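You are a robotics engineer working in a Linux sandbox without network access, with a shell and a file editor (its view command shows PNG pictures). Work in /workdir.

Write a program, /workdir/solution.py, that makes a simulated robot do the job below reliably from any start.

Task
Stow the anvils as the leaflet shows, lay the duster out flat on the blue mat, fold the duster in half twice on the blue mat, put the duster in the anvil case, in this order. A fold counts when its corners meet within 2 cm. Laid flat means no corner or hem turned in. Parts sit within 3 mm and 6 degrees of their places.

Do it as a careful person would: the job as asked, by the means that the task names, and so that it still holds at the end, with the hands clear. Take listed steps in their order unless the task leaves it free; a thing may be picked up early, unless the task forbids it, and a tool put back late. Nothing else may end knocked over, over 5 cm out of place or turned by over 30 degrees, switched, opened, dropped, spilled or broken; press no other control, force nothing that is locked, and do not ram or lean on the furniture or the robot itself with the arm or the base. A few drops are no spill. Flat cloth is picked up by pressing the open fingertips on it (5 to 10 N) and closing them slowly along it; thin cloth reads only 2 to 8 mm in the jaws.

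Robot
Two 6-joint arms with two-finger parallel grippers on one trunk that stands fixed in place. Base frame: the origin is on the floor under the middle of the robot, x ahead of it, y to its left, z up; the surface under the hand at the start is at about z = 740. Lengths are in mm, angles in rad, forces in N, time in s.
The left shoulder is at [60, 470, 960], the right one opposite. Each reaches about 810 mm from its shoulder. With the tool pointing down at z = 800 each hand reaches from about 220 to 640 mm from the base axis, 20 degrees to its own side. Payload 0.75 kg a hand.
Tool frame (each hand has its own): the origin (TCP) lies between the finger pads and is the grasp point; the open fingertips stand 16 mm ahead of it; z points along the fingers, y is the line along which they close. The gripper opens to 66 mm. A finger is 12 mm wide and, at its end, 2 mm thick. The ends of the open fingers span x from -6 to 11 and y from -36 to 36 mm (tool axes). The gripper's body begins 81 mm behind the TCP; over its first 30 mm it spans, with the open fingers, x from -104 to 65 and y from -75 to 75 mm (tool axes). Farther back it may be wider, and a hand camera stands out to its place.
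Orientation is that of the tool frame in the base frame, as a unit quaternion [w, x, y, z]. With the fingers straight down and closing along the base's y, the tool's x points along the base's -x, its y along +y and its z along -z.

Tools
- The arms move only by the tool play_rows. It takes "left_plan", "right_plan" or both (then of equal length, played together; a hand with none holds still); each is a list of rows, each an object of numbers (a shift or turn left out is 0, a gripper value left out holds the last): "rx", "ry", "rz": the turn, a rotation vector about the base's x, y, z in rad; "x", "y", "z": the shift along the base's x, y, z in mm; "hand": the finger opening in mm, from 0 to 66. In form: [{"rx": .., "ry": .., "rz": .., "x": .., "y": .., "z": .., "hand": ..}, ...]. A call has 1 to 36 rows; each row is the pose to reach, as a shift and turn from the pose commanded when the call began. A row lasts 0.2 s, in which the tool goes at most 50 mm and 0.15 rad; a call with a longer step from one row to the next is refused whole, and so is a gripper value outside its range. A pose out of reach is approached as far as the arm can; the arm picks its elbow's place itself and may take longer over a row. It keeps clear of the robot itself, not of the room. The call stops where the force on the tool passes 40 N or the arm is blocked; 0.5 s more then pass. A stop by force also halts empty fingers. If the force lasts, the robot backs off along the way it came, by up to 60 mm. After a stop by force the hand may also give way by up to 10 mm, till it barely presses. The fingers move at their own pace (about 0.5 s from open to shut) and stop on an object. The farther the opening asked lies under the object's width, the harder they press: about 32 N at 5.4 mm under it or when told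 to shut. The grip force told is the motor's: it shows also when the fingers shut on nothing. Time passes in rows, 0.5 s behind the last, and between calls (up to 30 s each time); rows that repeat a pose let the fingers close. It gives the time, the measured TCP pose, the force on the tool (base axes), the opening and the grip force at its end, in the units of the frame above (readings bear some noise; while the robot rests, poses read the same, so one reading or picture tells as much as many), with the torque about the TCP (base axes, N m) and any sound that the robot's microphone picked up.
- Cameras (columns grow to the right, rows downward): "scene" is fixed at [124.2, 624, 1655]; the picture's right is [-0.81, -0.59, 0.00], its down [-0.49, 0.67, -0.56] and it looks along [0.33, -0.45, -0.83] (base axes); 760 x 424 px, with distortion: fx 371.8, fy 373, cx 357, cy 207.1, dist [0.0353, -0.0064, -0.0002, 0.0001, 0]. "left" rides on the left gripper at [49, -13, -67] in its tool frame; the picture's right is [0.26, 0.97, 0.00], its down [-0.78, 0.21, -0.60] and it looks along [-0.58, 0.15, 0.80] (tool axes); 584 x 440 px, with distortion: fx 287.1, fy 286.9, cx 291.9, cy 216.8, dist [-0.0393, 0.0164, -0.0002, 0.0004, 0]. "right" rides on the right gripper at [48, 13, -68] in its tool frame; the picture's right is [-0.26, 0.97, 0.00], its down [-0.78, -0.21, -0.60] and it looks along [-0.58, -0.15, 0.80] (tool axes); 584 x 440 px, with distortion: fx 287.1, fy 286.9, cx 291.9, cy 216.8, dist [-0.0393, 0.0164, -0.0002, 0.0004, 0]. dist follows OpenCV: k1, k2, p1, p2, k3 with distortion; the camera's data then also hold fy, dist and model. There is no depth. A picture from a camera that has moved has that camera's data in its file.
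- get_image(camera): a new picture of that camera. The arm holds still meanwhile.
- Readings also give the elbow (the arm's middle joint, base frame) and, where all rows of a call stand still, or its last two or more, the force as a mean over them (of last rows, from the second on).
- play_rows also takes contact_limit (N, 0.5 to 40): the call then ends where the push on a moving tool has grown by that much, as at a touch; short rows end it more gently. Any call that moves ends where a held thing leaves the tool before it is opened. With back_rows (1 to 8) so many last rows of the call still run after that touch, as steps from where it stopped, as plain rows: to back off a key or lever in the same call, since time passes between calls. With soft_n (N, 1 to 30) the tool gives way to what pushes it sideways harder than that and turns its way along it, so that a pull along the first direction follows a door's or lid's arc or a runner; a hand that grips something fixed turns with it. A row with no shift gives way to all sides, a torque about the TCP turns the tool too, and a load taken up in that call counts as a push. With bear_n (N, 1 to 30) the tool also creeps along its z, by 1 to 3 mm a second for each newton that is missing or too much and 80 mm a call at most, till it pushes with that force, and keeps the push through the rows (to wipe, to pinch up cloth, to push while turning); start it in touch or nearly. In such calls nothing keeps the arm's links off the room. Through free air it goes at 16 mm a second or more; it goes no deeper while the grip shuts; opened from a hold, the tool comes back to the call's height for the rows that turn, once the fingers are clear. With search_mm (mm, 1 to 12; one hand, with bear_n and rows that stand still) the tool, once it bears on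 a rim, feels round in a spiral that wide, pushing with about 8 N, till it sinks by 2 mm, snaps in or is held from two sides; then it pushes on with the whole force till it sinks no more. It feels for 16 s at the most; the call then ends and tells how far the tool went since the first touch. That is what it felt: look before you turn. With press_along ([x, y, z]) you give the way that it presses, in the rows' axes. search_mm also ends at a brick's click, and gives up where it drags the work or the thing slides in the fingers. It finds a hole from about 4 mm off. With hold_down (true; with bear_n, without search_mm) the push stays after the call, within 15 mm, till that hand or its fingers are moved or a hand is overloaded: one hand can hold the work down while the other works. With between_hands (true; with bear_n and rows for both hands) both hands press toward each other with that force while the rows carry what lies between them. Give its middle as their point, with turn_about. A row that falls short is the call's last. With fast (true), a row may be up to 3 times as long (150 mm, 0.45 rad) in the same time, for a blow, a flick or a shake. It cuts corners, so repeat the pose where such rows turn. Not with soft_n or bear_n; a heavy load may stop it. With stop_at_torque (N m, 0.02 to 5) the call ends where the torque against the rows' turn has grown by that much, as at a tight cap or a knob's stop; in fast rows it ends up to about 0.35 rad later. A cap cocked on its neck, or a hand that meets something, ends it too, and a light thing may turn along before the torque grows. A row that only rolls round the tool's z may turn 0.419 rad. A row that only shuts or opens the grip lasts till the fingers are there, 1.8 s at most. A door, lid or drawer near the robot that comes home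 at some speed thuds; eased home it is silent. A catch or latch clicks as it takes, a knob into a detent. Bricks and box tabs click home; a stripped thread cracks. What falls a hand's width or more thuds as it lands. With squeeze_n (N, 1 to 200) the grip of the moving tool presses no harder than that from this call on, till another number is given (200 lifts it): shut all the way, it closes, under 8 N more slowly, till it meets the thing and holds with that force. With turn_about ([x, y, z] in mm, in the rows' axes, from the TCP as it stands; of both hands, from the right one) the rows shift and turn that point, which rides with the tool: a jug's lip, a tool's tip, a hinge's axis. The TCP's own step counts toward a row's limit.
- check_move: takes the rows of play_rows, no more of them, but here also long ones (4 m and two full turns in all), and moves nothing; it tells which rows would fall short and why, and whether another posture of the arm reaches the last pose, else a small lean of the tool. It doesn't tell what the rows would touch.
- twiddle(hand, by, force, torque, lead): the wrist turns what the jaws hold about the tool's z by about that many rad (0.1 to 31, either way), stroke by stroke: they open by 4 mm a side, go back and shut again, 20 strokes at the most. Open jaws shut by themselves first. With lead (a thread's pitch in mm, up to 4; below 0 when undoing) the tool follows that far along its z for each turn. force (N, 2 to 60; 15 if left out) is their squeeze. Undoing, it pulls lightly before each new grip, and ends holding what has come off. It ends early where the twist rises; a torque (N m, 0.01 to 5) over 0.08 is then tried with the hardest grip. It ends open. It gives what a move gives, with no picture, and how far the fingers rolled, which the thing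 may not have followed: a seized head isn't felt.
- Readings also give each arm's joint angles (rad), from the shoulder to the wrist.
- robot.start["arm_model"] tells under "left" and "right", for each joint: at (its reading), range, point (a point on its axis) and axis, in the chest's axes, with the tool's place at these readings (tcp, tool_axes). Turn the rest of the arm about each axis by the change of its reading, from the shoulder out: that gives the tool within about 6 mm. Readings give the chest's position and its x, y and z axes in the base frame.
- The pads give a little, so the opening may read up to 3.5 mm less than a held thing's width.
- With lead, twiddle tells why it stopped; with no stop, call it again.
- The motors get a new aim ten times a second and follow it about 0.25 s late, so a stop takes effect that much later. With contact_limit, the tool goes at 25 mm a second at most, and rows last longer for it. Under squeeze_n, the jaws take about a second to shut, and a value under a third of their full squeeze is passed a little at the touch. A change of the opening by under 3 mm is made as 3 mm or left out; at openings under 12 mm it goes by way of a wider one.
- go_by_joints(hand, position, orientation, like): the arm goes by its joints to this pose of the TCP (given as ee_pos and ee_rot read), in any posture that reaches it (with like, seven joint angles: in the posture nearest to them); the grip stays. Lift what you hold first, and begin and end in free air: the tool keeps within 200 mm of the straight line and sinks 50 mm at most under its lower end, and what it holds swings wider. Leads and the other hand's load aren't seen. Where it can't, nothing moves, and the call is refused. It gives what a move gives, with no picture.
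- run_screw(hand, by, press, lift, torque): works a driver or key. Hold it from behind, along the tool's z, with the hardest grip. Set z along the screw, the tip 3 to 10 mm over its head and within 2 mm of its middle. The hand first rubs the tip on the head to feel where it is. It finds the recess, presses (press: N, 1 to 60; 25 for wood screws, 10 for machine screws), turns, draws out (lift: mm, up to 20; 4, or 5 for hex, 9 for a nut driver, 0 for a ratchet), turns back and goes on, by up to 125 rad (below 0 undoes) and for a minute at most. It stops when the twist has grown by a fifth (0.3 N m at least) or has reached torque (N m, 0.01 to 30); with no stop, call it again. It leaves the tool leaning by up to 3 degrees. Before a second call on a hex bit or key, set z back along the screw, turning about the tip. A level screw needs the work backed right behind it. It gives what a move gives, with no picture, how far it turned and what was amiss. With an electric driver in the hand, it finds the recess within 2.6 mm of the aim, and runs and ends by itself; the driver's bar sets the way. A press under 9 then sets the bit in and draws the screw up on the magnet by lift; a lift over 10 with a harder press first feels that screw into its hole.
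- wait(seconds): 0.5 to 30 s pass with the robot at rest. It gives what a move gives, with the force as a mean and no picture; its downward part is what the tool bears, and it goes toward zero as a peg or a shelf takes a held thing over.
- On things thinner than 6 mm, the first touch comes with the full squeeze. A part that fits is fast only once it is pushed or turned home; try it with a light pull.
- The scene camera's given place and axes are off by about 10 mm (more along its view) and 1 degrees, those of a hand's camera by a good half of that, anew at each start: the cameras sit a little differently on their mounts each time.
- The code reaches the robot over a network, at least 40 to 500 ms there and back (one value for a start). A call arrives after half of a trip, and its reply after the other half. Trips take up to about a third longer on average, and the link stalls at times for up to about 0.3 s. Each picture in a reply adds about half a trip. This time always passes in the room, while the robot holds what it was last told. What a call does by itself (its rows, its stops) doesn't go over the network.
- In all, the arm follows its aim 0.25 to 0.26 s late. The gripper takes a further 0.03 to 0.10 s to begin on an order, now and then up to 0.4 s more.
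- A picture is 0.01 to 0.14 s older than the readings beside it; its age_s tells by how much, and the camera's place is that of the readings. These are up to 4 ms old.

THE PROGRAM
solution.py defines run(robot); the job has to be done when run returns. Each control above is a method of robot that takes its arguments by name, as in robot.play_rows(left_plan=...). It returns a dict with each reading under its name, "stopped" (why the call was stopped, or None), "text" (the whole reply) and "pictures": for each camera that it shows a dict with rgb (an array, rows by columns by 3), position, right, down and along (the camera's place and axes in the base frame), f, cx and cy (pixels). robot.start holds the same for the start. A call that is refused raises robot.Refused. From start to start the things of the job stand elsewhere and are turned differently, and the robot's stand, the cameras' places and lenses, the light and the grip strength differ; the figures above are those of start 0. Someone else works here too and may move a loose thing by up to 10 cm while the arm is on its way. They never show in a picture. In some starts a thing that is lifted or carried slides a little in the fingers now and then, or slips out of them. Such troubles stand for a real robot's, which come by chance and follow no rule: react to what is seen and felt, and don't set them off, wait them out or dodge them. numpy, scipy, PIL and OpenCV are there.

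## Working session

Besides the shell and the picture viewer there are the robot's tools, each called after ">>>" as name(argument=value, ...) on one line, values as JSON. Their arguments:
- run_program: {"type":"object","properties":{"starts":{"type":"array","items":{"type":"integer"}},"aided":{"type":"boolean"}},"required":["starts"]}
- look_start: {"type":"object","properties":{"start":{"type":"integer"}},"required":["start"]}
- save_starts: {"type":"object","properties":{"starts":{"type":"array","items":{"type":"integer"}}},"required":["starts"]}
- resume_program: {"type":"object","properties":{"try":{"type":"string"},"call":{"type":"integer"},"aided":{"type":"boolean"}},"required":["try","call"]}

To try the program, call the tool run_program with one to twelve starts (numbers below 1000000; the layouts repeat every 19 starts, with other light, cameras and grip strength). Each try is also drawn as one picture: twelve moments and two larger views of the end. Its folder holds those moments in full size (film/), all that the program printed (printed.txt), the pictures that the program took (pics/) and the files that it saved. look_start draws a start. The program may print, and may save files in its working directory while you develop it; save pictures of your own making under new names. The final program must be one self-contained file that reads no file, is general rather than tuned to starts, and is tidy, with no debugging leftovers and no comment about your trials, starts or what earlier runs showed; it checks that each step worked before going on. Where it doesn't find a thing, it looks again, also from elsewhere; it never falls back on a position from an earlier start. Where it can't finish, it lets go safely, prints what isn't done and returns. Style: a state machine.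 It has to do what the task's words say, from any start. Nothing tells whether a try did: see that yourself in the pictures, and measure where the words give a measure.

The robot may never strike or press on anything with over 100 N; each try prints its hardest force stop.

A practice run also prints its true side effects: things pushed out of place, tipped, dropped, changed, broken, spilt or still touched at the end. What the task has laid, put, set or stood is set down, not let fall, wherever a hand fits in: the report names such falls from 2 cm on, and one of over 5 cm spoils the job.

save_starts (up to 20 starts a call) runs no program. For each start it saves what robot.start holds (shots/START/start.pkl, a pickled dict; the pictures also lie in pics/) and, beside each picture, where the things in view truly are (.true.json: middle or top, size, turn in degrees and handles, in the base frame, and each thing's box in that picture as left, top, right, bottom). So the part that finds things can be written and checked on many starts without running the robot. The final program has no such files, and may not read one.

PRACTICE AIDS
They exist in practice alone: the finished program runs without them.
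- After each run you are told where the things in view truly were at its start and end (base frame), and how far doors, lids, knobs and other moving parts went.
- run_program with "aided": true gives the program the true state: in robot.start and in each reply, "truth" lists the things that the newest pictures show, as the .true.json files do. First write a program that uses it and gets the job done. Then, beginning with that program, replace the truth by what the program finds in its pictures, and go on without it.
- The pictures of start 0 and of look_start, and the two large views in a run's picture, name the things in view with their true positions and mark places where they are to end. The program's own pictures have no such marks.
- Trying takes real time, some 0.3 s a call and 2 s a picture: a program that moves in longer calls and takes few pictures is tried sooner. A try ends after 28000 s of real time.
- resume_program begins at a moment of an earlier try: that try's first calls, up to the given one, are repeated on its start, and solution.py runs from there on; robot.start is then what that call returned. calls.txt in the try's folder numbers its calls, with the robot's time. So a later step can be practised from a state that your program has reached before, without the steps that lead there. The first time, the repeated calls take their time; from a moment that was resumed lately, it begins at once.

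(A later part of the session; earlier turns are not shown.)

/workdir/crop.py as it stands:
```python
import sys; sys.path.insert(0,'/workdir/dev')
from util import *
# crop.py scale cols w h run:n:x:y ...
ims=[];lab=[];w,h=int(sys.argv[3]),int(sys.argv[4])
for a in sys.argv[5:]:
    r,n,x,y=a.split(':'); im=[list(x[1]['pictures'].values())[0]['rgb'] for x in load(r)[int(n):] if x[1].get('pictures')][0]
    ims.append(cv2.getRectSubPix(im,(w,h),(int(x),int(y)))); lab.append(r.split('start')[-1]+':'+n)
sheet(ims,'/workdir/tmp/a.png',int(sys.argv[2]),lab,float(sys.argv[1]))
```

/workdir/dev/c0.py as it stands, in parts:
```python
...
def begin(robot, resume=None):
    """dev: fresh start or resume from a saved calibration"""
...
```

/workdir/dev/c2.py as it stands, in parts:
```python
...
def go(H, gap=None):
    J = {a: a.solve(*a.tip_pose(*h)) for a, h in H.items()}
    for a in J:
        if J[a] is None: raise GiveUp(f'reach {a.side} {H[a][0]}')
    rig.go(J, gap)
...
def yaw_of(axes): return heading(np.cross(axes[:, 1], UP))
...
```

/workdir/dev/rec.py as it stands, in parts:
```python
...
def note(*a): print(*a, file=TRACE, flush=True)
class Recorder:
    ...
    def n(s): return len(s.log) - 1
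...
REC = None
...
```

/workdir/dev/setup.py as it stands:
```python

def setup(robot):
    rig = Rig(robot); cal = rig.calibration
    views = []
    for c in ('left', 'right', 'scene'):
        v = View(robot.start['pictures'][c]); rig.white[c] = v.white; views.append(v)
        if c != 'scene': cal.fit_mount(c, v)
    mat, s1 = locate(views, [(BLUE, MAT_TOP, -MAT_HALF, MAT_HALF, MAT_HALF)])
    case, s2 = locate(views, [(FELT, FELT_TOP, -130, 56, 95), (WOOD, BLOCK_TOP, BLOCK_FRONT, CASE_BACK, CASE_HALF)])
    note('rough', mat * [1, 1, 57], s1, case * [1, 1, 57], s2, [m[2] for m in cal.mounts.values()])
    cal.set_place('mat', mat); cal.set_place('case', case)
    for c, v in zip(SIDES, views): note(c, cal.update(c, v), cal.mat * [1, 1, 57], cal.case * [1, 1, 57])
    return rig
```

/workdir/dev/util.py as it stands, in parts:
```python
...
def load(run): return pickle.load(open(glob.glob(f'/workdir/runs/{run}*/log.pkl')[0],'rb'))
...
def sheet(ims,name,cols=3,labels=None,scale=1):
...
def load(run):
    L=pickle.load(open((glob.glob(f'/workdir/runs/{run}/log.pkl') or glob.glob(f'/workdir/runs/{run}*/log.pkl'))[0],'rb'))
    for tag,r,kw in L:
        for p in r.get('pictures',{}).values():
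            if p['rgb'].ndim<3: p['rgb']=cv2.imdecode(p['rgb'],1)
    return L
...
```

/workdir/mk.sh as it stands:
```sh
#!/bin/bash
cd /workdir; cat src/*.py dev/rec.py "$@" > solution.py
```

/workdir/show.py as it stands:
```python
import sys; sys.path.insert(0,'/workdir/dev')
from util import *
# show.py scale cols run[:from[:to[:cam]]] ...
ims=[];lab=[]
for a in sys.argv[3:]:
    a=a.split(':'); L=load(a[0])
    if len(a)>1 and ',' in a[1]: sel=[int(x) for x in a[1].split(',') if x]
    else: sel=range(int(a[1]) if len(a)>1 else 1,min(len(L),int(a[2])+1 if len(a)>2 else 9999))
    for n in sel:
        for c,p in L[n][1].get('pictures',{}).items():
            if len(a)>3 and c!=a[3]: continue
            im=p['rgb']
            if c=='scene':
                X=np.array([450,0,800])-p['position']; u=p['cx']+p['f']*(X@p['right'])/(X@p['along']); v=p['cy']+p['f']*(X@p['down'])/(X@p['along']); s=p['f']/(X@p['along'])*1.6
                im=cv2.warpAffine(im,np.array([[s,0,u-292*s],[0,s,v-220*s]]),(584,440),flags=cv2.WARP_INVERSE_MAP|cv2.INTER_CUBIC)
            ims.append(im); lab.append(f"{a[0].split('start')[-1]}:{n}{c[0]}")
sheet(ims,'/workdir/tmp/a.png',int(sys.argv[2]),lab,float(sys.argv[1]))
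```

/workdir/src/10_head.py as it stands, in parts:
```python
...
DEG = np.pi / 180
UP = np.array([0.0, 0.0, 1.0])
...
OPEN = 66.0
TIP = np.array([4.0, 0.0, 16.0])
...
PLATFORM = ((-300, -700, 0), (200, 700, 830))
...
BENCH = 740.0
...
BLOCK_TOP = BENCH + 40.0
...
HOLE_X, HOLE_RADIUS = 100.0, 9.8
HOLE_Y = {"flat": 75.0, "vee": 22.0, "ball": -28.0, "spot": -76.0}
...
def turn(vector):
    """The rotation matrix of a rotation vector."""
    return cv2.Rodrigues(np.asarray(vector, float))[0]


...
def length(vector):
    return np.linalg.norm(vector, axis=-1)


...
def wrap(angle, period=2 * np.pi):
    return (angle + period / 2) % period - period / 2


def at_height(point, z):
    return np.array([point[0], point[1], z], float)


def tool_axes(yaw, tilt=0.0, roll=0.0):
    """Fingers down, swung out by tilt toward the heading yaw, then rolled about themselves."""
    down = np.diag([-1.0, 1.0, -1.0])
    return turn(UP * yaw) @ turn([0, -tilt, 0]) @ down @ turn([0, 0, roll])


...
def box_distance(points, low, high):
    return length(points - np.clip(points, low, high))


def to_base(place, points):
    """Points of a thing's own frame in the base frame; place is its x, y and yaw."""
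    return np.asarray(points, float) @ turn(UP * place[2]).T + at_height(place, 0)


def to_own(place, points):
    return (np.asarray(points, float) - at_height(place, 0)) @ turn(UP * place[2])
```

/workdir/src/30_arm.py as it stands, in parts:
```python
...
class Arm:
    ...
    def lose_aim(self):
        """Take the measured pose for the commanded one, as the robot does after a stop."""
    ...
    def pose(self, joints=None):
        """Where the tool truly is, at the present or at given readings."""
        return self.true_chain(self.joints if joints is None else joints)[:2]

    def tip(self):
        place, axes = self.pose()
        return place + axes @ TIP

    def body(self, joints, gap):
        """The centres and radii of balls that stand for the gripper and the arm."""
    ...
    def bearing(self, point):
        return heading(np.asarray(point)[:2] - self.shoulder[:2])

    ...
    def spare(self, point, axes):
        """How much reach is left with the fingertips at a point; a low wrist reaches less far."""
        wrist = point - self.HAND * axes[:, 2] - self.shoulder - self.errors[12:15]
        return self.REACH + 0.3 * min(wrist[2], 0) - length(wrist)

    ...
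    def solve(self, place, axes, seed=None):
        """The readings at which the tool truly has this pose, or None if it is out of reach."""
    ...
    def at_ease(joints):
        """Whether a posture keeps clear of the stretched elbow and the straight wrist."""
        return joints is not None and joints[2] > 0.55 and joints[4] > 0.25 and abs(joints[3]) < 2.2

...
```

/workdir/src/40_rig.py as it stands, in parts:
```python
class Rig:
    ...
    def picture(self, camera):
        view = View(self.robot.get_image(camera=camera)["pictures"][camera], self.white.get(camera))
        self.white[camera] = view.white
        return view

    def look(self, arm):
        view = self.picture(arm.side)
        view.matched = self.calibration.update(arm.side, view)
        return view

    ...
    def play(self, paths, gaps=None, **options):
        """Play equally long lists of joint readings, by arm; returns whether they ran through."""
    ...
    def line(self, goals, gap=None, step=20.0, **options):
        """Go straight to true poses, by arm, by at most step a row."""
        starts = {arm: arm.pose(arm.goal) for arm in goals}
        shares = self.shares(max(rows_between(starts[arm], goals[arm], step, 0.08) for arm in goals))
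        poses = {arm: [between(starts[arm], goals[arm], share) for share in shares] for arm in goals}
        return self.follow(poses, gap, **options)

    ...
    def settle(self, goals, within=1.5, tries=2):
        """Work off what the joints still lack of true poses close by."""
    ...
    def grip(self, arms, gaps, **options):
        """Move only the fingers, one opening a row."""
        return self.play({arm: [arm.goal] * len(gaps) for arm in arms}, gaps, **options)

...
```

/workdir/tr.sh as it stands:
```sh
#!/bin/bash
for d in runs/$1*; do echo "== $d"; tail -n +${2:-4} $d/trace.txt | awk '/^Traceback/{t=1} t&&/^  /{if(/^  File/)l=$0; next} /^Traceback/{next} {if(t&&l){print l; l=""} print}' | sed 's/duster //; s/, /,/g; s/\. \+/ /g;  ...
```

View /workdir/tmp/a.png

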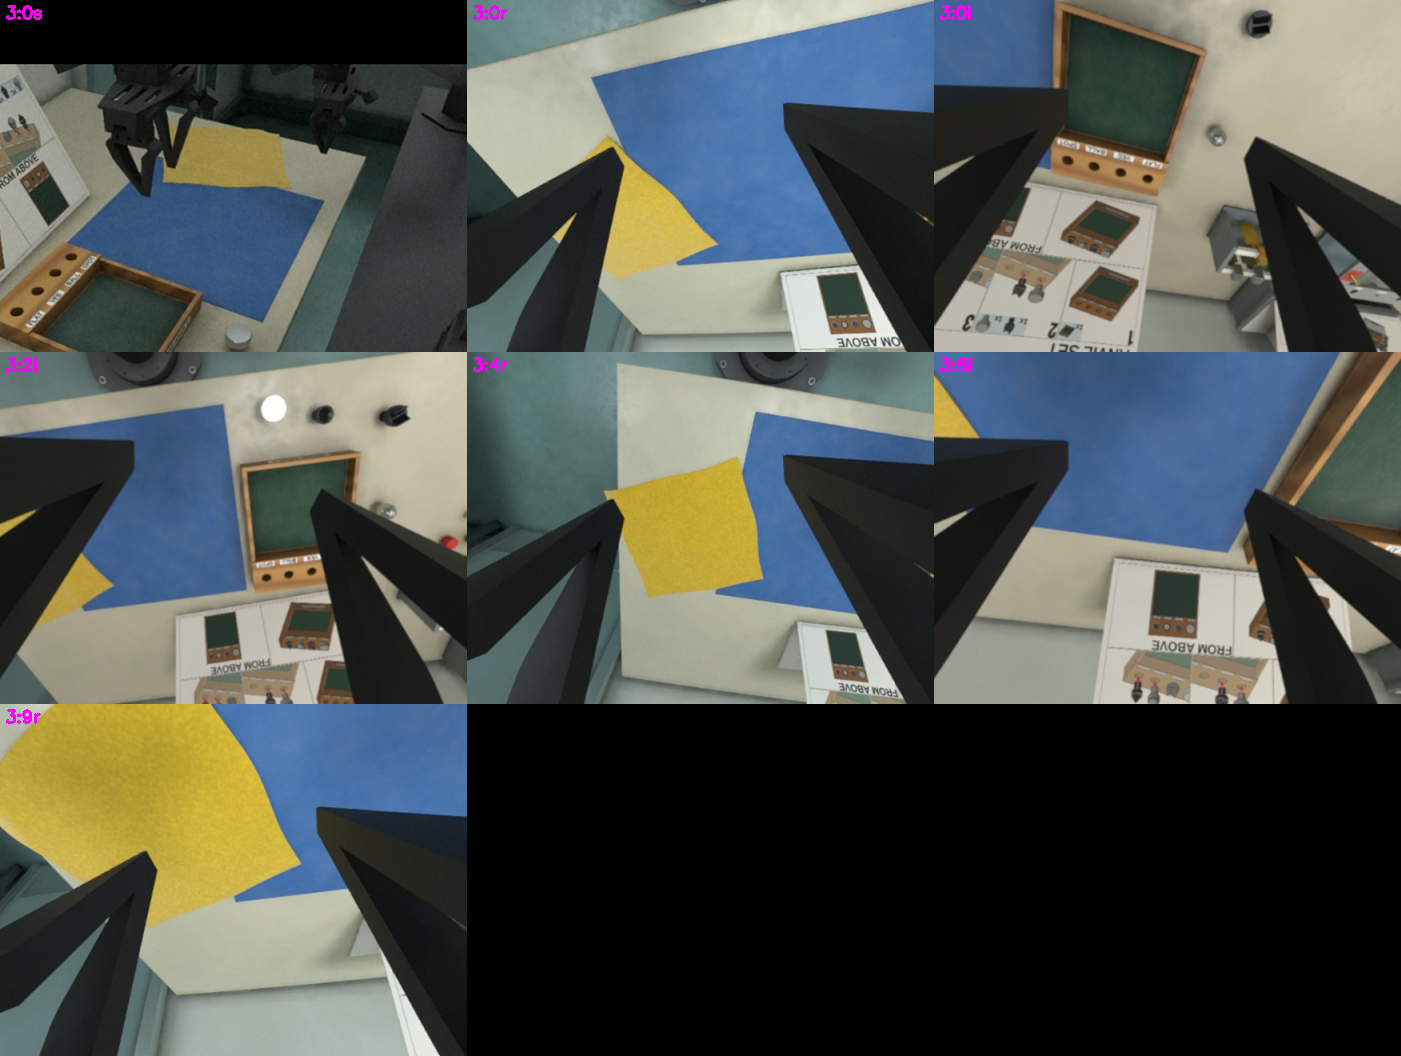

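```bash
cd /workdir && python - <<'E'
import sys; sys.path.insert(0,'dev')
from util import *
import json
for s in range(19):
    T={}
    for f in glob.glob(f'shots/{s}/pics/*.true.json')+glob.glob(f'shots/{s+19}/pics/*.true.json'):
        for t in json.load(open(f)): T.setdefault(t['name'],t)
    yc=T['blue mat']['top'][1]
    print(s,yc,[ (n, int(T[n+' anvil']['centre'][0]),int(T[n+' anvil']['centre'][1]), int(T[n+' anvil']['centre'][1]-yc-320)) for n in ('flat','vee','ball','spot') if n+' anvil' in T], T.get('vee anvil',{}).get('yaw'))
E
python show.py 0.75 4 002_start0:4,6,8,11,13,15,17,19,22,24,27,29,32,34,37,39
```

```text
Traceback (most recent call last):
  File "<stdin>", line 7, in <module>
TypeError: string indices must be integers, not 'str'
```

View /workdir/tmp/a.png

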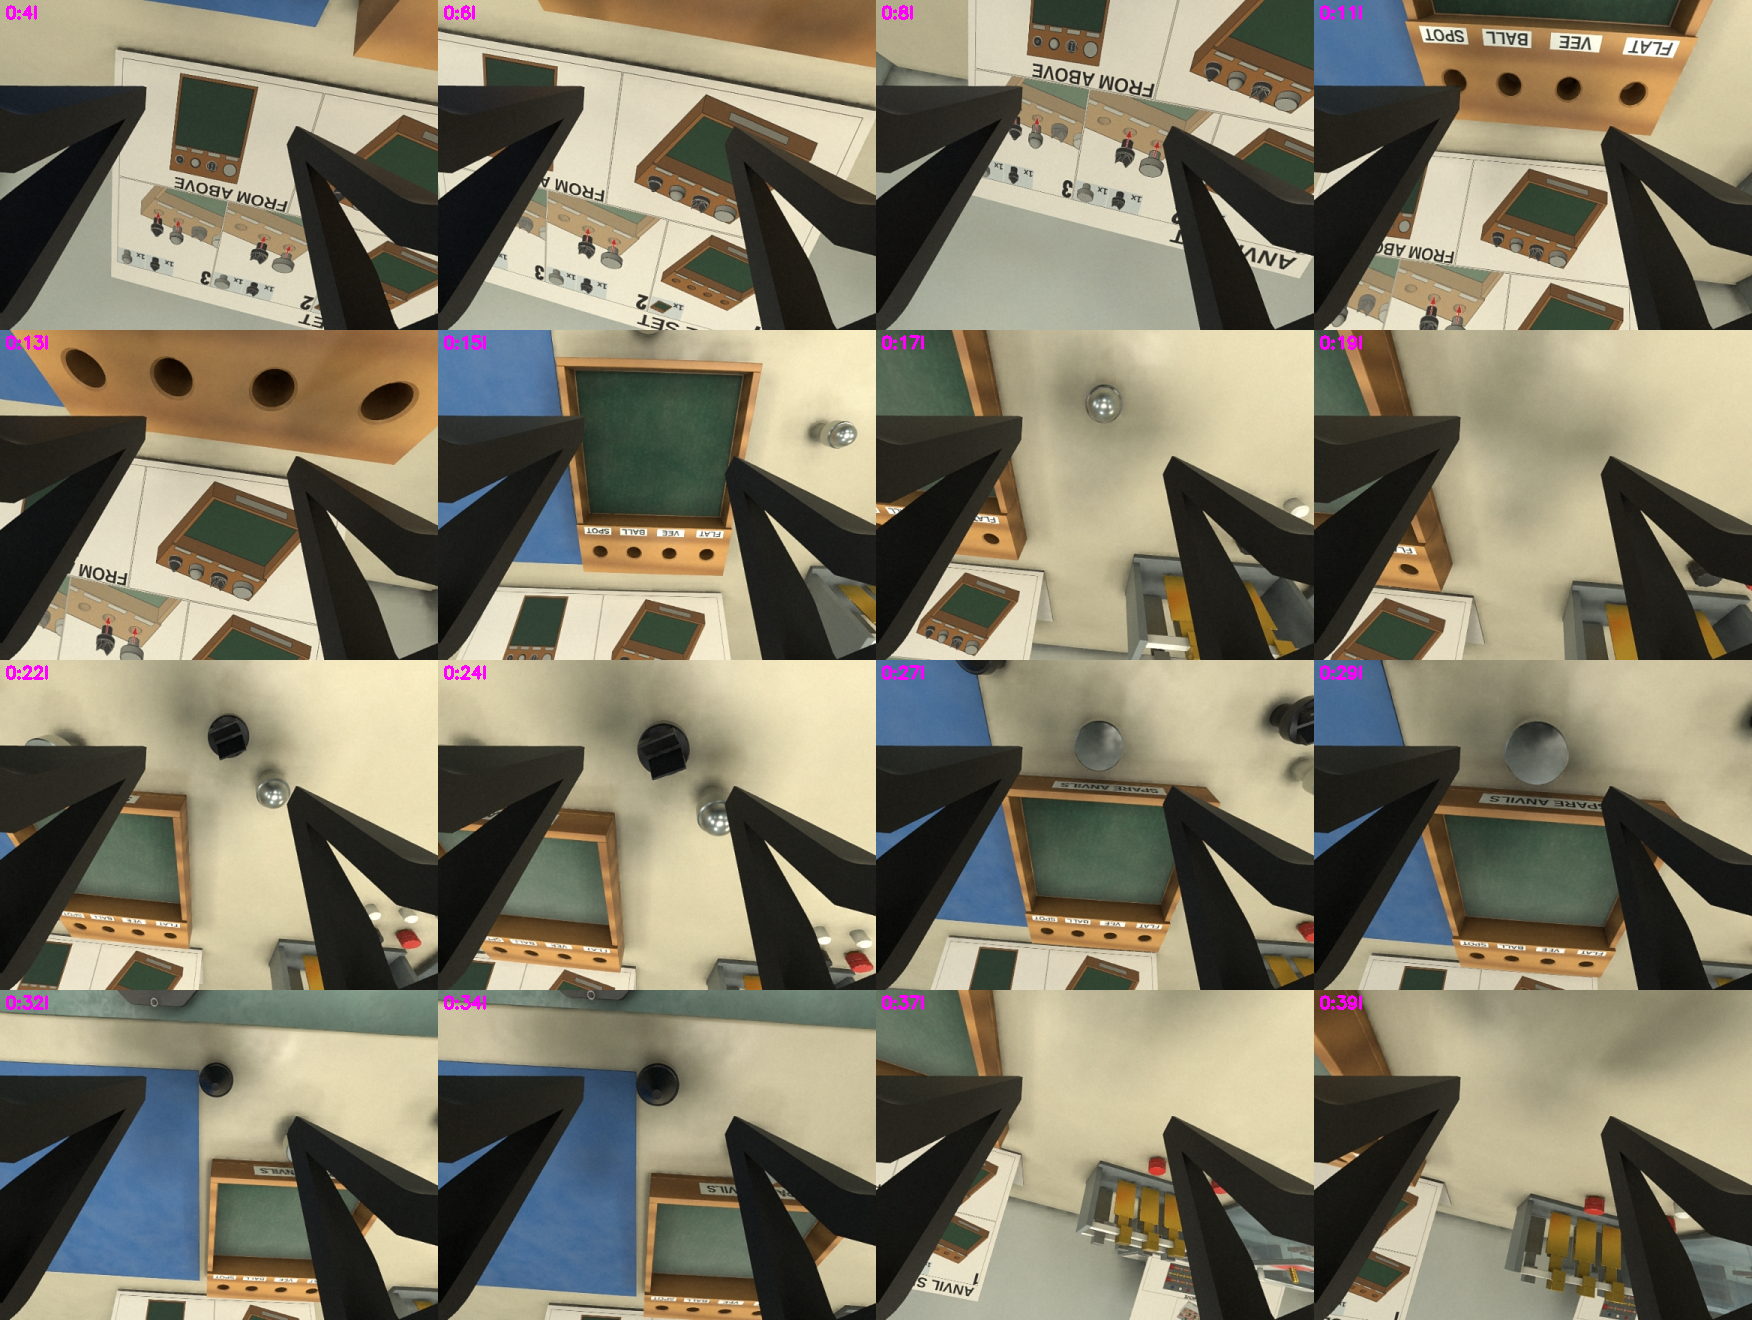

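```bash
cd /workdir && python - <<'E'
import sys; sys.path.insert(0,'dev')
from util import *
import json
for s in range(19):
    T={}
    for f in glob.glob(f'shots/{s}/pics/*.true.json')+glob.glob(f'shots/{s+19}/pics/*.true.json'):
        for t in json.load(open(f))['things']: T.setdefault(t['name'],t)
    yc=T['blue mat']['top'][1]
    print(s,yc,*[ (n, int(T[n+' anvil']['centre'][0]), int(T[n+' anvil']['centre'][1]-yc-320)) for n in ('flat','vee','ball','spot') if n+' anvil' in T], T.get('vee anvil',{}).get('yaw'))
E
python crop.py 4 3 130 110 002_start0:6:385:225 002_start0:4:275:200 002_start0:6:240:320 002_start0:24:300:120 002_start0:27:540:100 002_start0:15:520:135
```

```text
0 25.0 ('flat', 343, -12) ('vee', 315, 147) ('ball', 454, 208) ('spot', 284, -102) 25.0
1 -25.0 ('flat', 389, 189) ('vee', 293, 86) ('ball', 297, 25) ('spot', 302, -38) -87.0
2 -25.0 ('flat', 375, 181) ('vee', 310, 93) ('ball', 336, 32) ('spot', 309, -43) 111.0
3 75.0 ('flat', 303, -45) ('vee', 337, 160) ('ball', 510, 173) ('spot', 321, 38) -157.0
4 -25.0 ('flat', 436, 165) ('vee', 289, 150) ('ball', 347, 84) ('spot', 327, -40) -110.0
5 -125.0 ('flat', 332, -24) ('vee', 402, 185) ('ball', 464, 203) ('spot', 292, -87) 86.0
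6 -125.0 ('flat', 343, -31) ('vee', 349, 205) ('ball', 328, 46) ('spot', 299, -85) 170.0
7 -25.0 ('flat', 291, -31) ('vee', 445, 160) ('ball', 340, 33) ('spot', 307, -101) -130.0
8 -125.0 ('flat', 300, -43) ('vee', 372, 184) ('ball', 335, 56) ('spot', 295, -101) -30.0
9 -25.0 ('flat', 342, -17) ('vee', 309, 87) ('ball', 470, 159) ('spot', 347, -81) 5.0
10 -25.0 ('flat', 314, -4) ('vee', 487, 218) ('ball', 331, 54) ('spot', 402, 149) -97.0
11 25.0 ('flat', 415, 217) ('vee', 343, 123) ('ball', 346, -77) ('spot', 280, -62) -107.0
12 -125.0 ('flat', 311, 8) ('vee', 361, 182) ('ball', 484, 220) ('spot', 315, -96) -47.0
13 -75.0 ('flat', 312, -22) ('vee', 310, 85) ('ball', 324, 161) ('spot', 292, -93) 54.0
14 -125.0 ('flat', 290, -30) ('vee', 392, 223) ('ball', 300, 50) ('spot', 346, -31) 86.0
15 -25.0 ('flat', 382, 183) ('vee', 306, 87) ('ball', 312, 2) ('spot', 345, -53) -98.0
16 -25.0 ('flat', 348, 14) ('vee', 470, 170) ('ball', 310, 105) ('spot', 354, -76) -107.0
17 -25.0 ('flat', 307, -28) ('vee', 317, 100) ('ball', 460, 204) ('spot', 298, -101) 34.0
18 -25.0 ('flat', 304, -2) ('vee', 318, 140) ('ball', 399, 145) ('spot', 320, -63) -145.0
```

View /workdir/tmp/a.png

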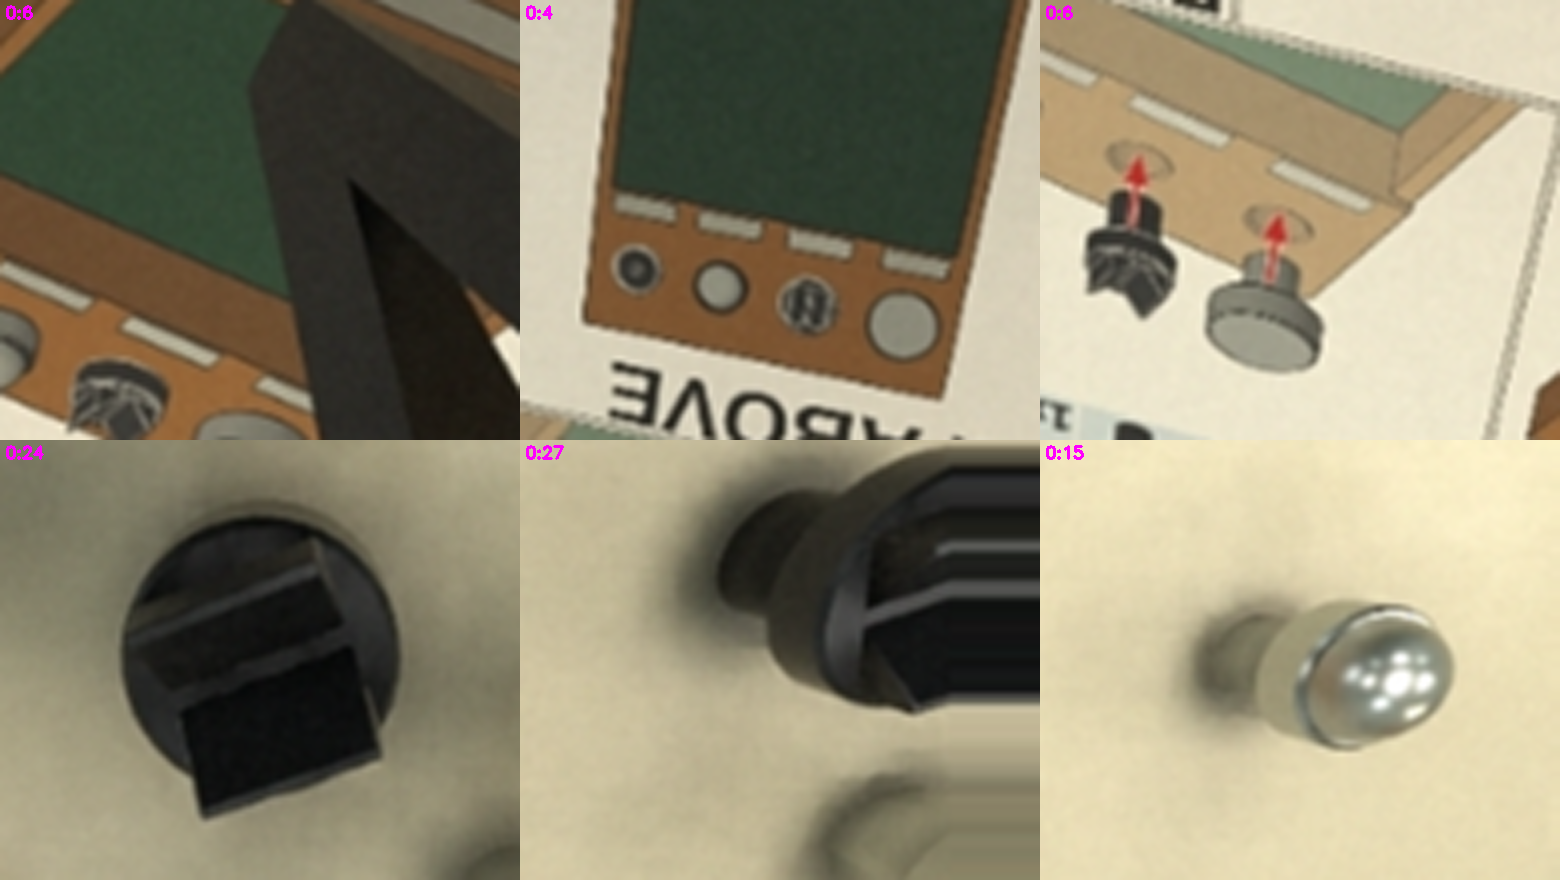

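```bash
cd /workdir && cat > dev/a1.py <<'E'
GRIPZ = {'flat': 28.5, 'vee': 37.5, 'ball': 28, 'spot': 28}
RAD = {'flat': 20, 'vee': 16.5, 'ball': 15, 'spot': 14}
def tcase(): return np.array([525, TM[1] + 320, 0])
def true_anvil(name):
    t = REC.things[name + ' anvil']; c = REC.things['anvil case']
    own = to_own([*c['centre'][:2], (c['yaw'] + 90) * DEG], t['centre'])
    return to_base(cal.case, own), t['yaw'] * DEG + np.pi / 2, t['tilt']
def room(a, joints, gap, others):
    P, r = a.body(joints, gap); O = to_own(cal.case, P)
    d = [(box_distance(P, *PLATFORM) - r).min() / 2, (box_distance(O, (-138, -104, 0), (138, 104, 780)) - r).min() - 5]
    d += [np.hypot(np.maximum(length((P - o)[:, :2]) - 20, 0), np.maximum(P[:, 2] - 794, 0)).min() - 5 for o in others]
    return min(d)
def inhand(name, tag):
    p, yaw, tilt = true_anvil(name); place, axes = L.pose(); y = yaw_of(axes)
    note('   [%d]' % REC.n(), tag, 'anvil-tip', (p - L.tip()) @ turn(UP * y), 'yaw %.0f' % (wrap(yaw - y, np.pi) / DEG), 'tilt', tilt, 'gap', L.gap, 'hole', to_own(cal.case, p) - [100, HOLE_Y[name], 0], 'f', L.force)
def P_(p, ax): return {L: (p - ax @ TIP, ax)}
def stow(name):
    hole = lambda: to_base(cal.case, (HOLE_X, HOLE_Y[name], BLOCK_TOP - 24 + GRIPZ[name]))
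    hy = cal.case[2] if name == 'vee' else L.bearing(hole())
    tilt = next(t for t in np.arange(VAR['tilt'], 40) * DEG if L.spare(hole() + UP * 30, tool_axes(hy, t)) > 12)
    p, groove, _ = true_anvil(name); others = [true_anvil(n)[0] for n in cal.empty_holes if n != name]; gap = 2 * RAD[name] + 22
    opts = []
    for yaw in ([wrap(groove), wrap(groove + np.pi)] if name == 'vee' else np.arange(-100, 60, 10) * DEG):
        j = L.solve(*P_(at_height(p, BENCH + GRIPZ[name]), tool_axes(yaw, tilt))[L])
        if L.at_ease(j): opts.append((min(room(L, j, gap, others), 18) - 5 * abs(wrap(yaw - hy)), yaw, room(L, j, gap, others)))
    _, yaw, rm = max(opts); ax = tool_axes(yaw, tilt); note(name, p, 'yaw %.0f tilt %.0f room %.0f' % (yaw / DEG, tilt / DEG, rm))
    def at(dz): return P_(at_height(true_anvil(name)[0], BENCH + GRIPZ[name] + dz) + 6 * ax[:, 2] * [1, 1, 0], ax)
    rig.go({L: L.solve(*at(100)[L])}, OPEN); rig.look(L)
    rig.line(at(36), gap); rig.look(L)
    if length(true_anvil(name)[0] - p) > 8: note('MOVED'); rig.line(at(100)); return stow(name)
    rig.line(at(0), step=10); rig.settle(at(0), 1.2); rig.look(L); inhand(name, 'down')
    rig.grip([L], [0, 0]); rig.look(L); inhand(name, 'shut')
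    off = (at_height(true_anvil(name)[0], BENCH + GRIPZ[name]) - L.tip()) @ L.pose()[1]; own_up = L.pose()[1].T @ UP
    pl, ax1 = L.pose(L.goal); ok = rig.line({L: (pl + UP * 78, ax1)}, step=14)
    ax = tool_axes(hy, tilt); ax = turn(np.cross(ax @ own_up, UP)) @ ax
    def at(dz): return P_(hole() + UP * dz - ax @ off, ax)
    ok = ok and rig.line(at(62), step=25) and rig.line(at(32), step=10)
    rig.look(L); inhand(name, 'over')
    if not ok or L.gap < 10: note('LOST'); rig.picture('scene'); rig.go({L: L.solve(L.pose()[0] + UP * 100, L.pose()[1])}, OPEN); rig.look(L); inhand(name, 'lost'); return
    rig.line(at(27), step=5); rig.settle(at(27), 0.7, 3); rig.look(L); inhand(name, 'hover')
    rig.line(at(16), step=3); note('     in?', L.pose()[0] - at(16)[L][0], L.force)
    if (L.pose()[0] - at(16)[L][0])[2] > 4:
        rig.play({L: [L.goal] * 3}, bear_n=5, search_mm=5, press_along=[0, 0, -1]); note('     search', L.pose()[0] - at(0)[L][0], L.force); L.lose_aim()
    rig.line(at(0), step=4); cal.empty_holes.remove(name); rig.look(L); inhand(name, 'seated')
    rig.grip([L], [L.gap + 10] * 2); pl, ax1 = L.pose(L.goal); rig.line({L: (pl + UP * 60, ax1)}, step=14); rig.look(L); inhand(name, 'left'); note('     case', REC.things['anvil case']['centre'], REC.things['anvil case']['yaw'], REC.things[name + ' anvil'])
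def main(robot):
    global VAR
    begin(robot); VAR = {'tilt': 8}
    for x, y in ((290, -40), (290, 110), (380, 190)):
        go({L: (np.array([x, cal.case[1] + y, 940.]), tool_axes(-0.26, -0.2))}, OPEN); rig.look(L)
    for name in HOLE_Y: stow(name)
    go({L: (np.array([560, cal.case[1], 880.]), tool_axes(-0.26, 0))}, OPEN); rig.look(L)
E
./mk.sh dev/setup.py dev/c0.py dev/c2.py dev/a1.py
```

```text
(no output)
```

>>> run_program(starts=[0,5,11,14], aided=true)

```text
start 0: the program ran to its end; ended at 143 s after 118 calls; force stops 0; side effects: none; picture: runs/032_start0/film.png
truly, at the start (base frame, mm): flat anvil middle [343.0, 333.0, 760.0], turned -102.0 degrees; vee anvil middle [315.0, 492.0, 763.0], turned 25.0 degrees; ball anvil middle [454.0, 553.0, 765.0], turned -93.0 degrees; spot anvil middle [284.0, 243.0, 767.0], turned -85.0 degrees; duster middle [484.0, -240.0, 741.0], its own corners [[300.0, -336.0, 741.0], [569.0, -420.0, 742.0], [658.0, -151.0, 743.0], [390.0, -67.0, 743.0]], 100% lying open; blue mat top [485.0, 25.0, 742.0], turned -90.0 degrees; anvil case top [488.0, 345.0, 748.0], turned -90.0 degrees; anvil case middle [525.0, 345.0, 760.0], turned -90.0 degrees
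truly, at the end (base frame, mm): flat anvil middle [624.0, 420.0, 776.0], turned -106.0 degrees; vee anvil middle [624.0, 367.0, 779.0], turned 90.0 degrees; ball anvil middle [625.0, 317.0, 781.0], turned -90.0 degrees; spot anvil middle [624.0, 270.0, 783.0], turned -45.0 degrees; duster middle [484.0, -240.0, 741.0], its own corners [[300.0, -336.0, 741.0], [569.0, -420.0, 742.0], [658.0, -151.0, 743.0], [390.0, -67.0, 743.0]], 100% lying open; blue mat top [485.0, 25.0, 742.0], turned -90.0 degrees; anvil case top [488.0, 345.0, 748.0], turned -90.0 degrees; anvil case middle [525.0, 345.0, 760.0], turned -90.0 degrees; leaflet middle [837.0, 259.0, 873.0], turned -90.0 degrees; brass test panel middle [697.0, 680.0, 810.0], turned -90.0 degrees; nickel anode middle [763.0, 655.0, 810.0], turned -90.0 degrees; red terminal nut middle [620.0, 695.0, 751.0], turned 90.0 degrees; end cap middle [560.0, 730.0, 749.0], turned 90.0 degrees; brass test panel middle [697.0, 730.0, 810.0], turned -90.0 degrees; nickel anode middle [763.0, 705.0, 810.0], turned -90.0 degrees; electrode stand middle [730.0, 730.0, 797.0], turned -90.0 degrees

start 5: the program ran to its end; ended at 151 s after 102 calls; force stops 0; side effects: none; picture: runs/032_start5/film.png
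truly, at the start (base frame, mm): flat anvil middle [332.0, 171.0, 760.0], turned -62.0 degrees; vee anvil middle [402.0, 380.0, 763.0], turned 86.0 degrees; ball anvil middle [464.0, 398.0, 765.0], turned 91.0 degrees; spot anvil middle [292.0, 108.0, 767.0], turned -96.0 degrees; duster middle [427.0, -396.0, 741.0], its own corners [[284.0, -545.0, 741.0], [565.0, -539.0, 742.0], [565.0, -256.0, 743.0], [284.0, -261.0, 743.0]], 100% lying open; blue mat top [485.0, -125.0, 742.0], turned -90.0 degrees; anvil case top [488.0, 195.0, 748.0], turned -90.0 degrees; anvil case middle [525.0, 195.0, 760.0], turned -90.0 degrees; leaflet middle [801.0, 82.0, 873.0], turned -88.0 degrees
truly, at the end (base frame, mm): flat anvil middle [624.0, 270.0, 776.0], turned -95.0 degrees; vee anvil middle [625.0, 217.0, 779.0], turned 89.0 degrees; ball anvil middle [625.0, 168.0, 781.0], turned 93.0 degrees; spot anvil middle [295.0, 81.0, 755.0], turned -80.0 degrees; duster middle [427.0, -396.0, 741.0], its own corners [[284.0, -545.0, 741.0], [565.0, -539.0, 742.0], [565.0, -256.0, 743.0], [284.0, -261.0, 743.0]], 100% lying open; blue mat top [485.0, -125.0, 742.0], turned -90.0 degrees; anvil case top [488.0, 195.0, 748.0], turned -90.0 degrees; anvil case middle [525.0, 195.0, 760.0], turned -90.0 degrees; leaflet middle [801.0, 82.0, 873.0], turned -88.0 degrees; brass test panel middle [697.0, 530.0, 810.0], turned -90.0 degrees; nickel anode middle [763.0, 505.0, 810.0], turned -90.0 degrees; red terminal nut middle [620.0, 545.0, 751.0], turned 90.0 degrees; end cap middle [560.0, 580.0, 749.0], turned 90.0 degrees; brass test panel middle [697.0, 580.0, 810.0], turned -90.0 degrees; nickel anode middle [763.0, 555.0, 810.0], turned -90.0 degrees; electrode stand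 middle [730.0, 580.0, 797.0], turned -90.0 degrees

start 11: the program ran to its end; ended at 149 s after 118 calls; force stops 0; side effects: none; picture: runs/032_start11/film.png
truly, at the start (base frame, mm): flat anvil middle [415.0, 562.0, 760.0], turned 56.0 degrees; vee anvil middle [343.0, 468.0, 763.0], turned -107.0 degrees; ball anvil middle [346.0, 268.0, 765.0], turned 86.0 degrees; spot anvil middle [280.0, 283.0, 767.0], turned 21.0 degrees; duster middle [440.0, -310.0, 738.0], its own corners [[270.0, -426.0, 729.0], [547.0, -422.0, 675.0], [602.0, -202.0, 741.0], [325.0, -152.0, 743.0]], 96% lying open; blue mat top [485.0, 25.0, 742.0], turned -90.0 degrees; anvil case top [488.0, 345.0, 748.0], turned -90.0 degrees; anvil case middle [525.0, 345.0, 760.0], turned -90.0 degrees; brass test panel middle [697.0, 680.0, 810.0], turned -90.0 degrees; red terminal nut middle [620.0, 695.0, 751.0], turned 90.0 degrees; end cap middle [560.0, 730.0, 749.0], turned 90.0 degrees
truly, at the end (base frame, mm): flat anvil middle [625.0, 420.0, 776.0], turned 51.0 degrees; vee anvil middle [625.0, 367.0, 779.0], turned -90.0 degrees; ball anvil middle [624.0, 317.0, 781.0], turned 84.0 degrees; spot anvil middle [624.0, 270.0, 783.0], turned 73.0 degrees; duster middle [440.0, -310.0, 738.0], its own corners [[270.0, -426.0, 729.0], [547.0, -422.0, 675.0], [602.0, -202.0, 741.0], [325.0, -152.0, 743.0]], 96% lying open; anvil case middle [525.0, 345.0, 760.0], turned -90.0 degrees; leaflet middle [849.0, 252.0, 873.0], turned -74.0 degrees; nickel anode middle [763.0, 655.0, 810.0], turned -90.0 degrees; red terminal nut middle [620.0, 695.0, 751.0], turned 90.0 degrees; end cap middle [560.0, 730.0, 749.0], turned 90.0 degrees; brass test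 panel middle [697.0, 730.0, 810.0], turned -90.0 degrees; nickel anode middle [763.0, 705.0, 810.0], turned -90.0 degrees; electrode stand middle [730.0, 730.0, 797.0], turned -90.0 degrees; black terminal nut middle [620.0, 755.0, 751.0], turned 90.0 degrees

start 14: the program ran to its end; ended at 140 s after 116 calls; force stops 0; side effects: none; picture: runs/032_start14/film.png
truly, at the start (base frame, mm): flat anvil middle [290.0, 165.0, 760.0], turned -98.0 degrees; vee anvil middle [392.0, 418.0, 763.0], turned 86.0 degrees; ball anvil middle [300.0, 245.0, 765.0], turned -101.0 degrees; spot anvil middle [346.0, 164.0, 767.0], turned -105.0 degrees; duster middle [553.0, -424.0, 740.0], its own corners [[365.0, -511.0, 741.0], [629.0, -587.0, 703.0], [732.0, -344.0, 741.0], [468.0, -247.0, 743.0]], 100% lying open; blue mat top [485.0, -125.0, 742.0], turned -90.0 degrees; anvil case top [488.0, 195.0, 748.0], turned -90.0 degrees; anvil case middle [525.0, 195.0, 760.0], turned -90.0 degrees
truly, at the end (base frame, mm): flat anvil middle [624.0, 270.0, 776.0], turned -117.0 degrees; vee anvil middle [625.0, 217.0, 779.0], turned 90.0 degrees; ball anvil middle [625.0, 167.0, 781.0], turned -39.0 degrees; spot anvil middle [624.0, 119.0, 783.0], turned -116.0 degrees; duster middle [553.0, -424.0, 740.0], its own corners [[365.0, -511.0, 741.0], [629.0, -587.0, 703.0], [732.0, -344.0, 741.0], [468.0, -247.0, 743.0]], 100% lying open; blue mat top [485.0, -125.0, 742.0], turned -90.0 degrees; anvil case top [488.0, 195.0, 748.0], turned -90.0 degrees; anvil case middle [525.0, 195.0, 760.0], turned -90.0 degrees; brass test panel middle [697.0, 530.0, 810.0], turned -90.0 degrees; nickel anode middle [763.0, 505.0, 810.0], turned -90.0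 degrees; red terminal nut middle [620.0, 545.0, 751.0], turned 90.0 degrees; end cap middle [560.0, 580.0, 749.0], turned 90.0 degrees; brass test panel middle [697.0, 580.0, 810.0], turned -90.0 degrees; nickel anode middle [763.0, 555.0, 810.0], turned -90.0 degrees; leaflet middle [874.0, -93.0, 873.0], turned -85.0 degrees; electrode stand middle [730.0, 580.0, 797.0], turned -90.0 degrees
```

```bash
cd /workdir; ./tr.sh 032_start5 4 150 | grep -v "case \["; ./tr.sh 032 4 150 | grep -E "==|hover|in\?|search|MOVED|LOST|CLOSE|room|play_rows" | head -70
```

```text
== runs/032_start5
flat [332.1 170.1 760 ] yaw 10 tilt 8 room 20
 [23] down anvil-tip [-0.4 0.5 -9.5] yaw 18 tilt 0 gap 62.1 hole [-293 -99 760] f [5.2 -7.2 -6.1]
 [25] shut anvil-tip [0 -0.7 -9.6] yaw 18 tilt 0 gap 39.2 hole [-293 -99 760] f [4.9 -5 -1.5]
 [28] CLOSE {'left case': 6}
 [29] over anvil-tip [-0.3 0 -9.3] yaw 15 tilt 0 gap 39.0 hole [-1 2 806] f [2.1 -1.1 1.4]
 [30] CLOSE {'left case': 1}
 [34] hover anvil-tip [-0.6 -0.5 -10.4] yaw 14 tilt 1 gap 39.0 hole [-2 -0 800] f [-3.9 0.8 0.3]
 [35] CLOSE {'left case': 0}
 in? [-0 -0.6 1.1] [0.8 0 1.6]
 [37] seated anvil-tip [-0.9 -0.6 -9.4] yaw 15 tilt 0 gap 39.0 hole [-1 -0 776] f [4.6 -1.5 4.4]
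 [40] left anvil-tip [-0.6 -0.9 -73.6] yaw 14 tilt 0 gap 49.0 hole [-1 0 776] f [0.7 -0.5 -6.3]
vee [401.8 379.3 763 ] yaw -4 tilt 15 room 35
 [47] down anvil-tip [-1.5 0.8 -15.4] yaw 0 tilt 0 gap 55.0 hole [-223 163 763] f [8 -3.4 -5 ]
 [49] shut anvil-tip [-2.2 -0.4 -15.5] yaw 0 tilt 0 gap 22.6 hole [-223 162 764] f [5.6 -1.6 0 ]
 [53] over anvil-tip [-1.2 0.4 -15.5] yaw 0 tilt 0 gap 22.6 hole [1 0 813] f [3 -2 2.9]
 [55] hover anvil-tip [-2 0.1 -16 ] yaw 0 tilt 0 gap 22.6 hole [-0 -0 806] f [2.9 -1.7 2.8]
 [56] CLOSE {'left case': 0}
 in? [-1.1 -1.4 0.4] [1.7 -0.5 1.9]
 [58] seated anvil-tip [-2.1 1.2 -16.4] yaw 1 tilt 0 gap 22.6 hole [0 -0 779] f [10.1 -4.4 7 ]
 [61] left anvil-tip [-2.6 0.4 -80.6] yaw -1 tilt 0 gap 32.5 hole [-0 0 779] f [1.7 -0.7 -6.1]
ball [463.8 397.2 765 ] yaw -30 tilt 19 room 62
 [69] down anvil-tip [-3.2 -0 -3.4] yaw 31 tilt 0 gap 51.5 hole [-161 231 765] f [-7.9 0.3 1.7]
 [71] shut anvil-tip [-3.7 -0.1 -3.4] yaw 31 tilt 0 gap 29.0 hole [-161 231 765] f [-4 1.3 2 ]
 [74] CLOSE {'left case': 4}
 [75] over anvil-tip [-4.1 0.3 -2.5] yaw 31 tilt 1 gap 29.0 hole [-2 1 810] f [-5.5 2.8 1.7]
 [76] CLOSE {'left case': 0}
 [78] hover anvil-tip [-4.5 -0.1 -3.1] yaw 31 tilt 0 gap 29.0 hole [-1 1 808] f [18.1 -9.7 -6.3]
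 in? [-1 0.8 -0.4] [-11.1 5.6 2 ]
 [81] seated anvil-tip [-4.6 -0.5 -2.6] yaw 31 tilt 2 gap 29.0 hole [-1 1 782] f [1.4 -1.5 2.7]
 [84] left anvil-tip [-4.2 -3 -66.7] yaw 31 tilt 0 gap 39.0 hole [0 1 781] f [1.3 -0.3 -6.6]
spot [292 107 767] yaw -100 tilt 25 room 20
 [92] down anvil-tip [-2.7 -0.3 -1.9] yaw -86 tilt 0 gap 49.9 hole [-333 -11 767] f [-5 4.4 3.7]
 [94] shut anvil-tip [-4.7 0.3 -2.1] yaw -85 tilt 0 gap 27.0 hole [-332 -11 767] f [-1.1 2.3 4.7]
 [95] play_rows stopped in row 8 (left hand): the held thing left the tool; the commanded pose is now the measured one
 [96] over anvil-tip [22.8 7.5 -90.3] yaw -70 tilt 77 gap 0.0 hole [-330 -38 755] f [-1.3 1.1 -0.4]
LOST
 [100] lost anvil-tip [19.6 4.1 -198.2] yaw -70 tilt 77 gap 65.8 hole [-330 -38 755] f [3.7 -4.5 -1.1]
== runs/032_start0
flat [342.9 331.3 760 ] yaw -10 tilt 8 room 28
MOVED
flat [291.8 415.2 760 ] yaw 0 tilt 8 room 11
 [34] CLOSE {'left case': 5}
 [36] CLOSE {'left case': 0}
 [40] hover anvil-tip [-5.2 0.8 -8 ] yaw -11 tilt 1 gap 38.6 hole [-2 -0 801] f [19.2 -1.6 -5.8]
 in? [-0.8 -0.3 -1.7] [4.2 -0.8 1.4]
vee [315.1 490.2 763 ] yaw -65 tilt 8 room 28
 [60] CLOSE {'left case': 9}
 [64] hover anvil-tip [-1.8 0.3 -14.7] yaw 0 tilt 0 gap 22.2 hole [-2 -0 805] f [11.3 -2.2 -5.7]
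 [65] CLOSE {'left case': 0}
 in? [-0.3 0.6 1 ] [-3.3 1.5 2.9]
ball [454 551.2 765 ] yaw -20 tilt 8 room 61
 [81] CLOSE {'left case': 4}
 [83] CLOSE {'left case': 0}
 [87] hover anvil-tip [-0.3 0.3 -2.9] yaw 16 tilt 1 gap 28.9 hole [-0 -2 810] f [-16.7 5.8 -1.2]
 in? [1.3 0.1 2.8] [2.2 -0.7 1.1]
spot [284.2 241.1 767 ] yaw -60 tilt 8 room 12
 [105] CLOSE {'left case': 4}
 [107] CLOSE {'left case': 0}
 [110] hover anvil-tip [-2.5 0.3 -2.1] yaw 65 tilt 0 gap 26.9 hole [-1 1 809] f [20 -8.1 -4.7]
 in? [-0.1 -0.4 -0.5] [5 -1.6 2.5]
== runs/032_start11
flat [409.9 565.4 760 ] yaw 0 tilt 8 room 52
 [27] CLOSE {'left case': 4}
 [29] CLOSE {'left case': 0}
 [33] hover anvil-tip [1.2 0.1 -13.1] yaw -34 tilt 0 gap 38.9 hole [1 0 798] f [18 -0.5 -4.2]
 in? [-0.8 -0.1 -1 ] [1.3 -0.1 1 ]
vee [338.5 470.9 763 ] yaw -17 tilt 8 room 32
 [54] CLOSE {'left case': 9}
 [58] hover anvil-tip [-2.8 -0.4 -14.1] yaw -0 tilt 0 gap 22.6 hole [1 2 807] f [-14.7 2.1 -0.1]
 [59] CLOSE {'left case': 0}
 in? [3.9 2.4 7.2] [-3.3 1 10.4]
 [60] play_rows stopped in row 3 (left hand): it sank and bears again,or is held from two sides; the commanded pose is now the measured one
 search [-1.7 -0.7 0.9] [4.1 -0.5 2.8]
ball [342.8 270.8 765 ] yaw -10 tilt 8 room 26
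 [79] CLOSE {'left case': 5}
 [81] CLOSE {'left case': 0}
 [85] hover anvil-tip [-2.2 0.8 -3.9] yaw 9 tilt 0 gap 28.9 hole [1 0 811] f [-2.3 0.4 -6.4]
 in? [0.4 0.4 -0.9] [4.3 -0.8 1.7]
spot [276.5 285.4 767 ] yaw -70 tilt 8 room 10
 [104] CLOSE {'left case': 3}
 [106] CLOSE {'left case': 0}
 [110] hover anvil-tip [-0.7 0.6 0.3] yaw 2 tilt 0 gap 27.0 hole [-1 2 811] f [21.3 -7.2 -4.8]
 in? [-0.5 1.2 2.2] [-3.9 -0.5 2.4]
== runs/032_start14
flat [288.8 166.2 760 ] yaw 0 tilt 8 room 9
 [28] CLOSE {'left case': 4}
 [30] CLOSE {'left case': 0}
 [34] hover anvil-tip [-0.9 0.6 -7.1] yaw -8 tilt 0 gap 38.8 hole [-1 0 803] f [22 -6.8 -5.9]
 in? [-0.3 0 1.5] [-4.1 1.8 1.7]
vee [390.2 419.5 763 ] yaw -4 tilt 14 room 55
 [55] CLOSE {'left case': 9}
 [58] hover anvil-tip [0.3 0.3 -14.4] yaw -0 tilt 1 gap 22.4 hole [0 0 807] f [-18.3 8.9 -0.7]
 [59] CLOSE {'left case': 0}
 in? [-0.4 0.6 -1.7] [-5.8 0.7 2.5]
ball [298.6 246.1 765 ] yaw -90 tilt 18 room 19
 [77] CLOSE {'left case': 4}
 [79] CLOSE {'left case': 0}
 [83] hover anvil-tip [-3 -0.4 -2.7] yaw 79 tilt 0 gap 28.7 hole [-1 1 809] f [21.9 -9.7 -6.3]
 in? [-0.1 -0.3 1.6] [-5.4 2.5 2.8]
spot [345.2 165.3 767 ] yaw -20 tilt 25 room 21
 [102] CLOSE {'left case': 3}
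 [104] CLOSE {'left case': 0}
 [108] hover anvil-tip [-3.3 0.1 0.2] yaw 5 tilt 0 gap 26.9 hole [-1 1 808] f [21.2 -12.2 -5.4]
 in? [-0.3 -0.5 0.3] [2.7 -1.1 2 ]
== runs/032_start5
flat [332.1 170.1 760 ] yaw 10 tilt 8 room 20
 [28] CLOSE {'left case': 6}
```

```bash
cd /workdir && python - <<'E'
import sys; sys.path.insert(0,'dev')
from util import *
L=load('032_start5'); ims=[];lab=[]
for n,(t,r,k) in enumerate(L):
    if n>7 and 'left' in r.get('pictures',{}):
        im=r['pictures']['left']['rgb']; ims.append(im[:260,130:460] if n>16 else cv2.resize(im,(330,249),interpolation=cv2.INTER_AREA)); lab.append(n)
sheet(ims,'tmp/a.png',7,lab,0.8)
E
```

```text
(no output)
```

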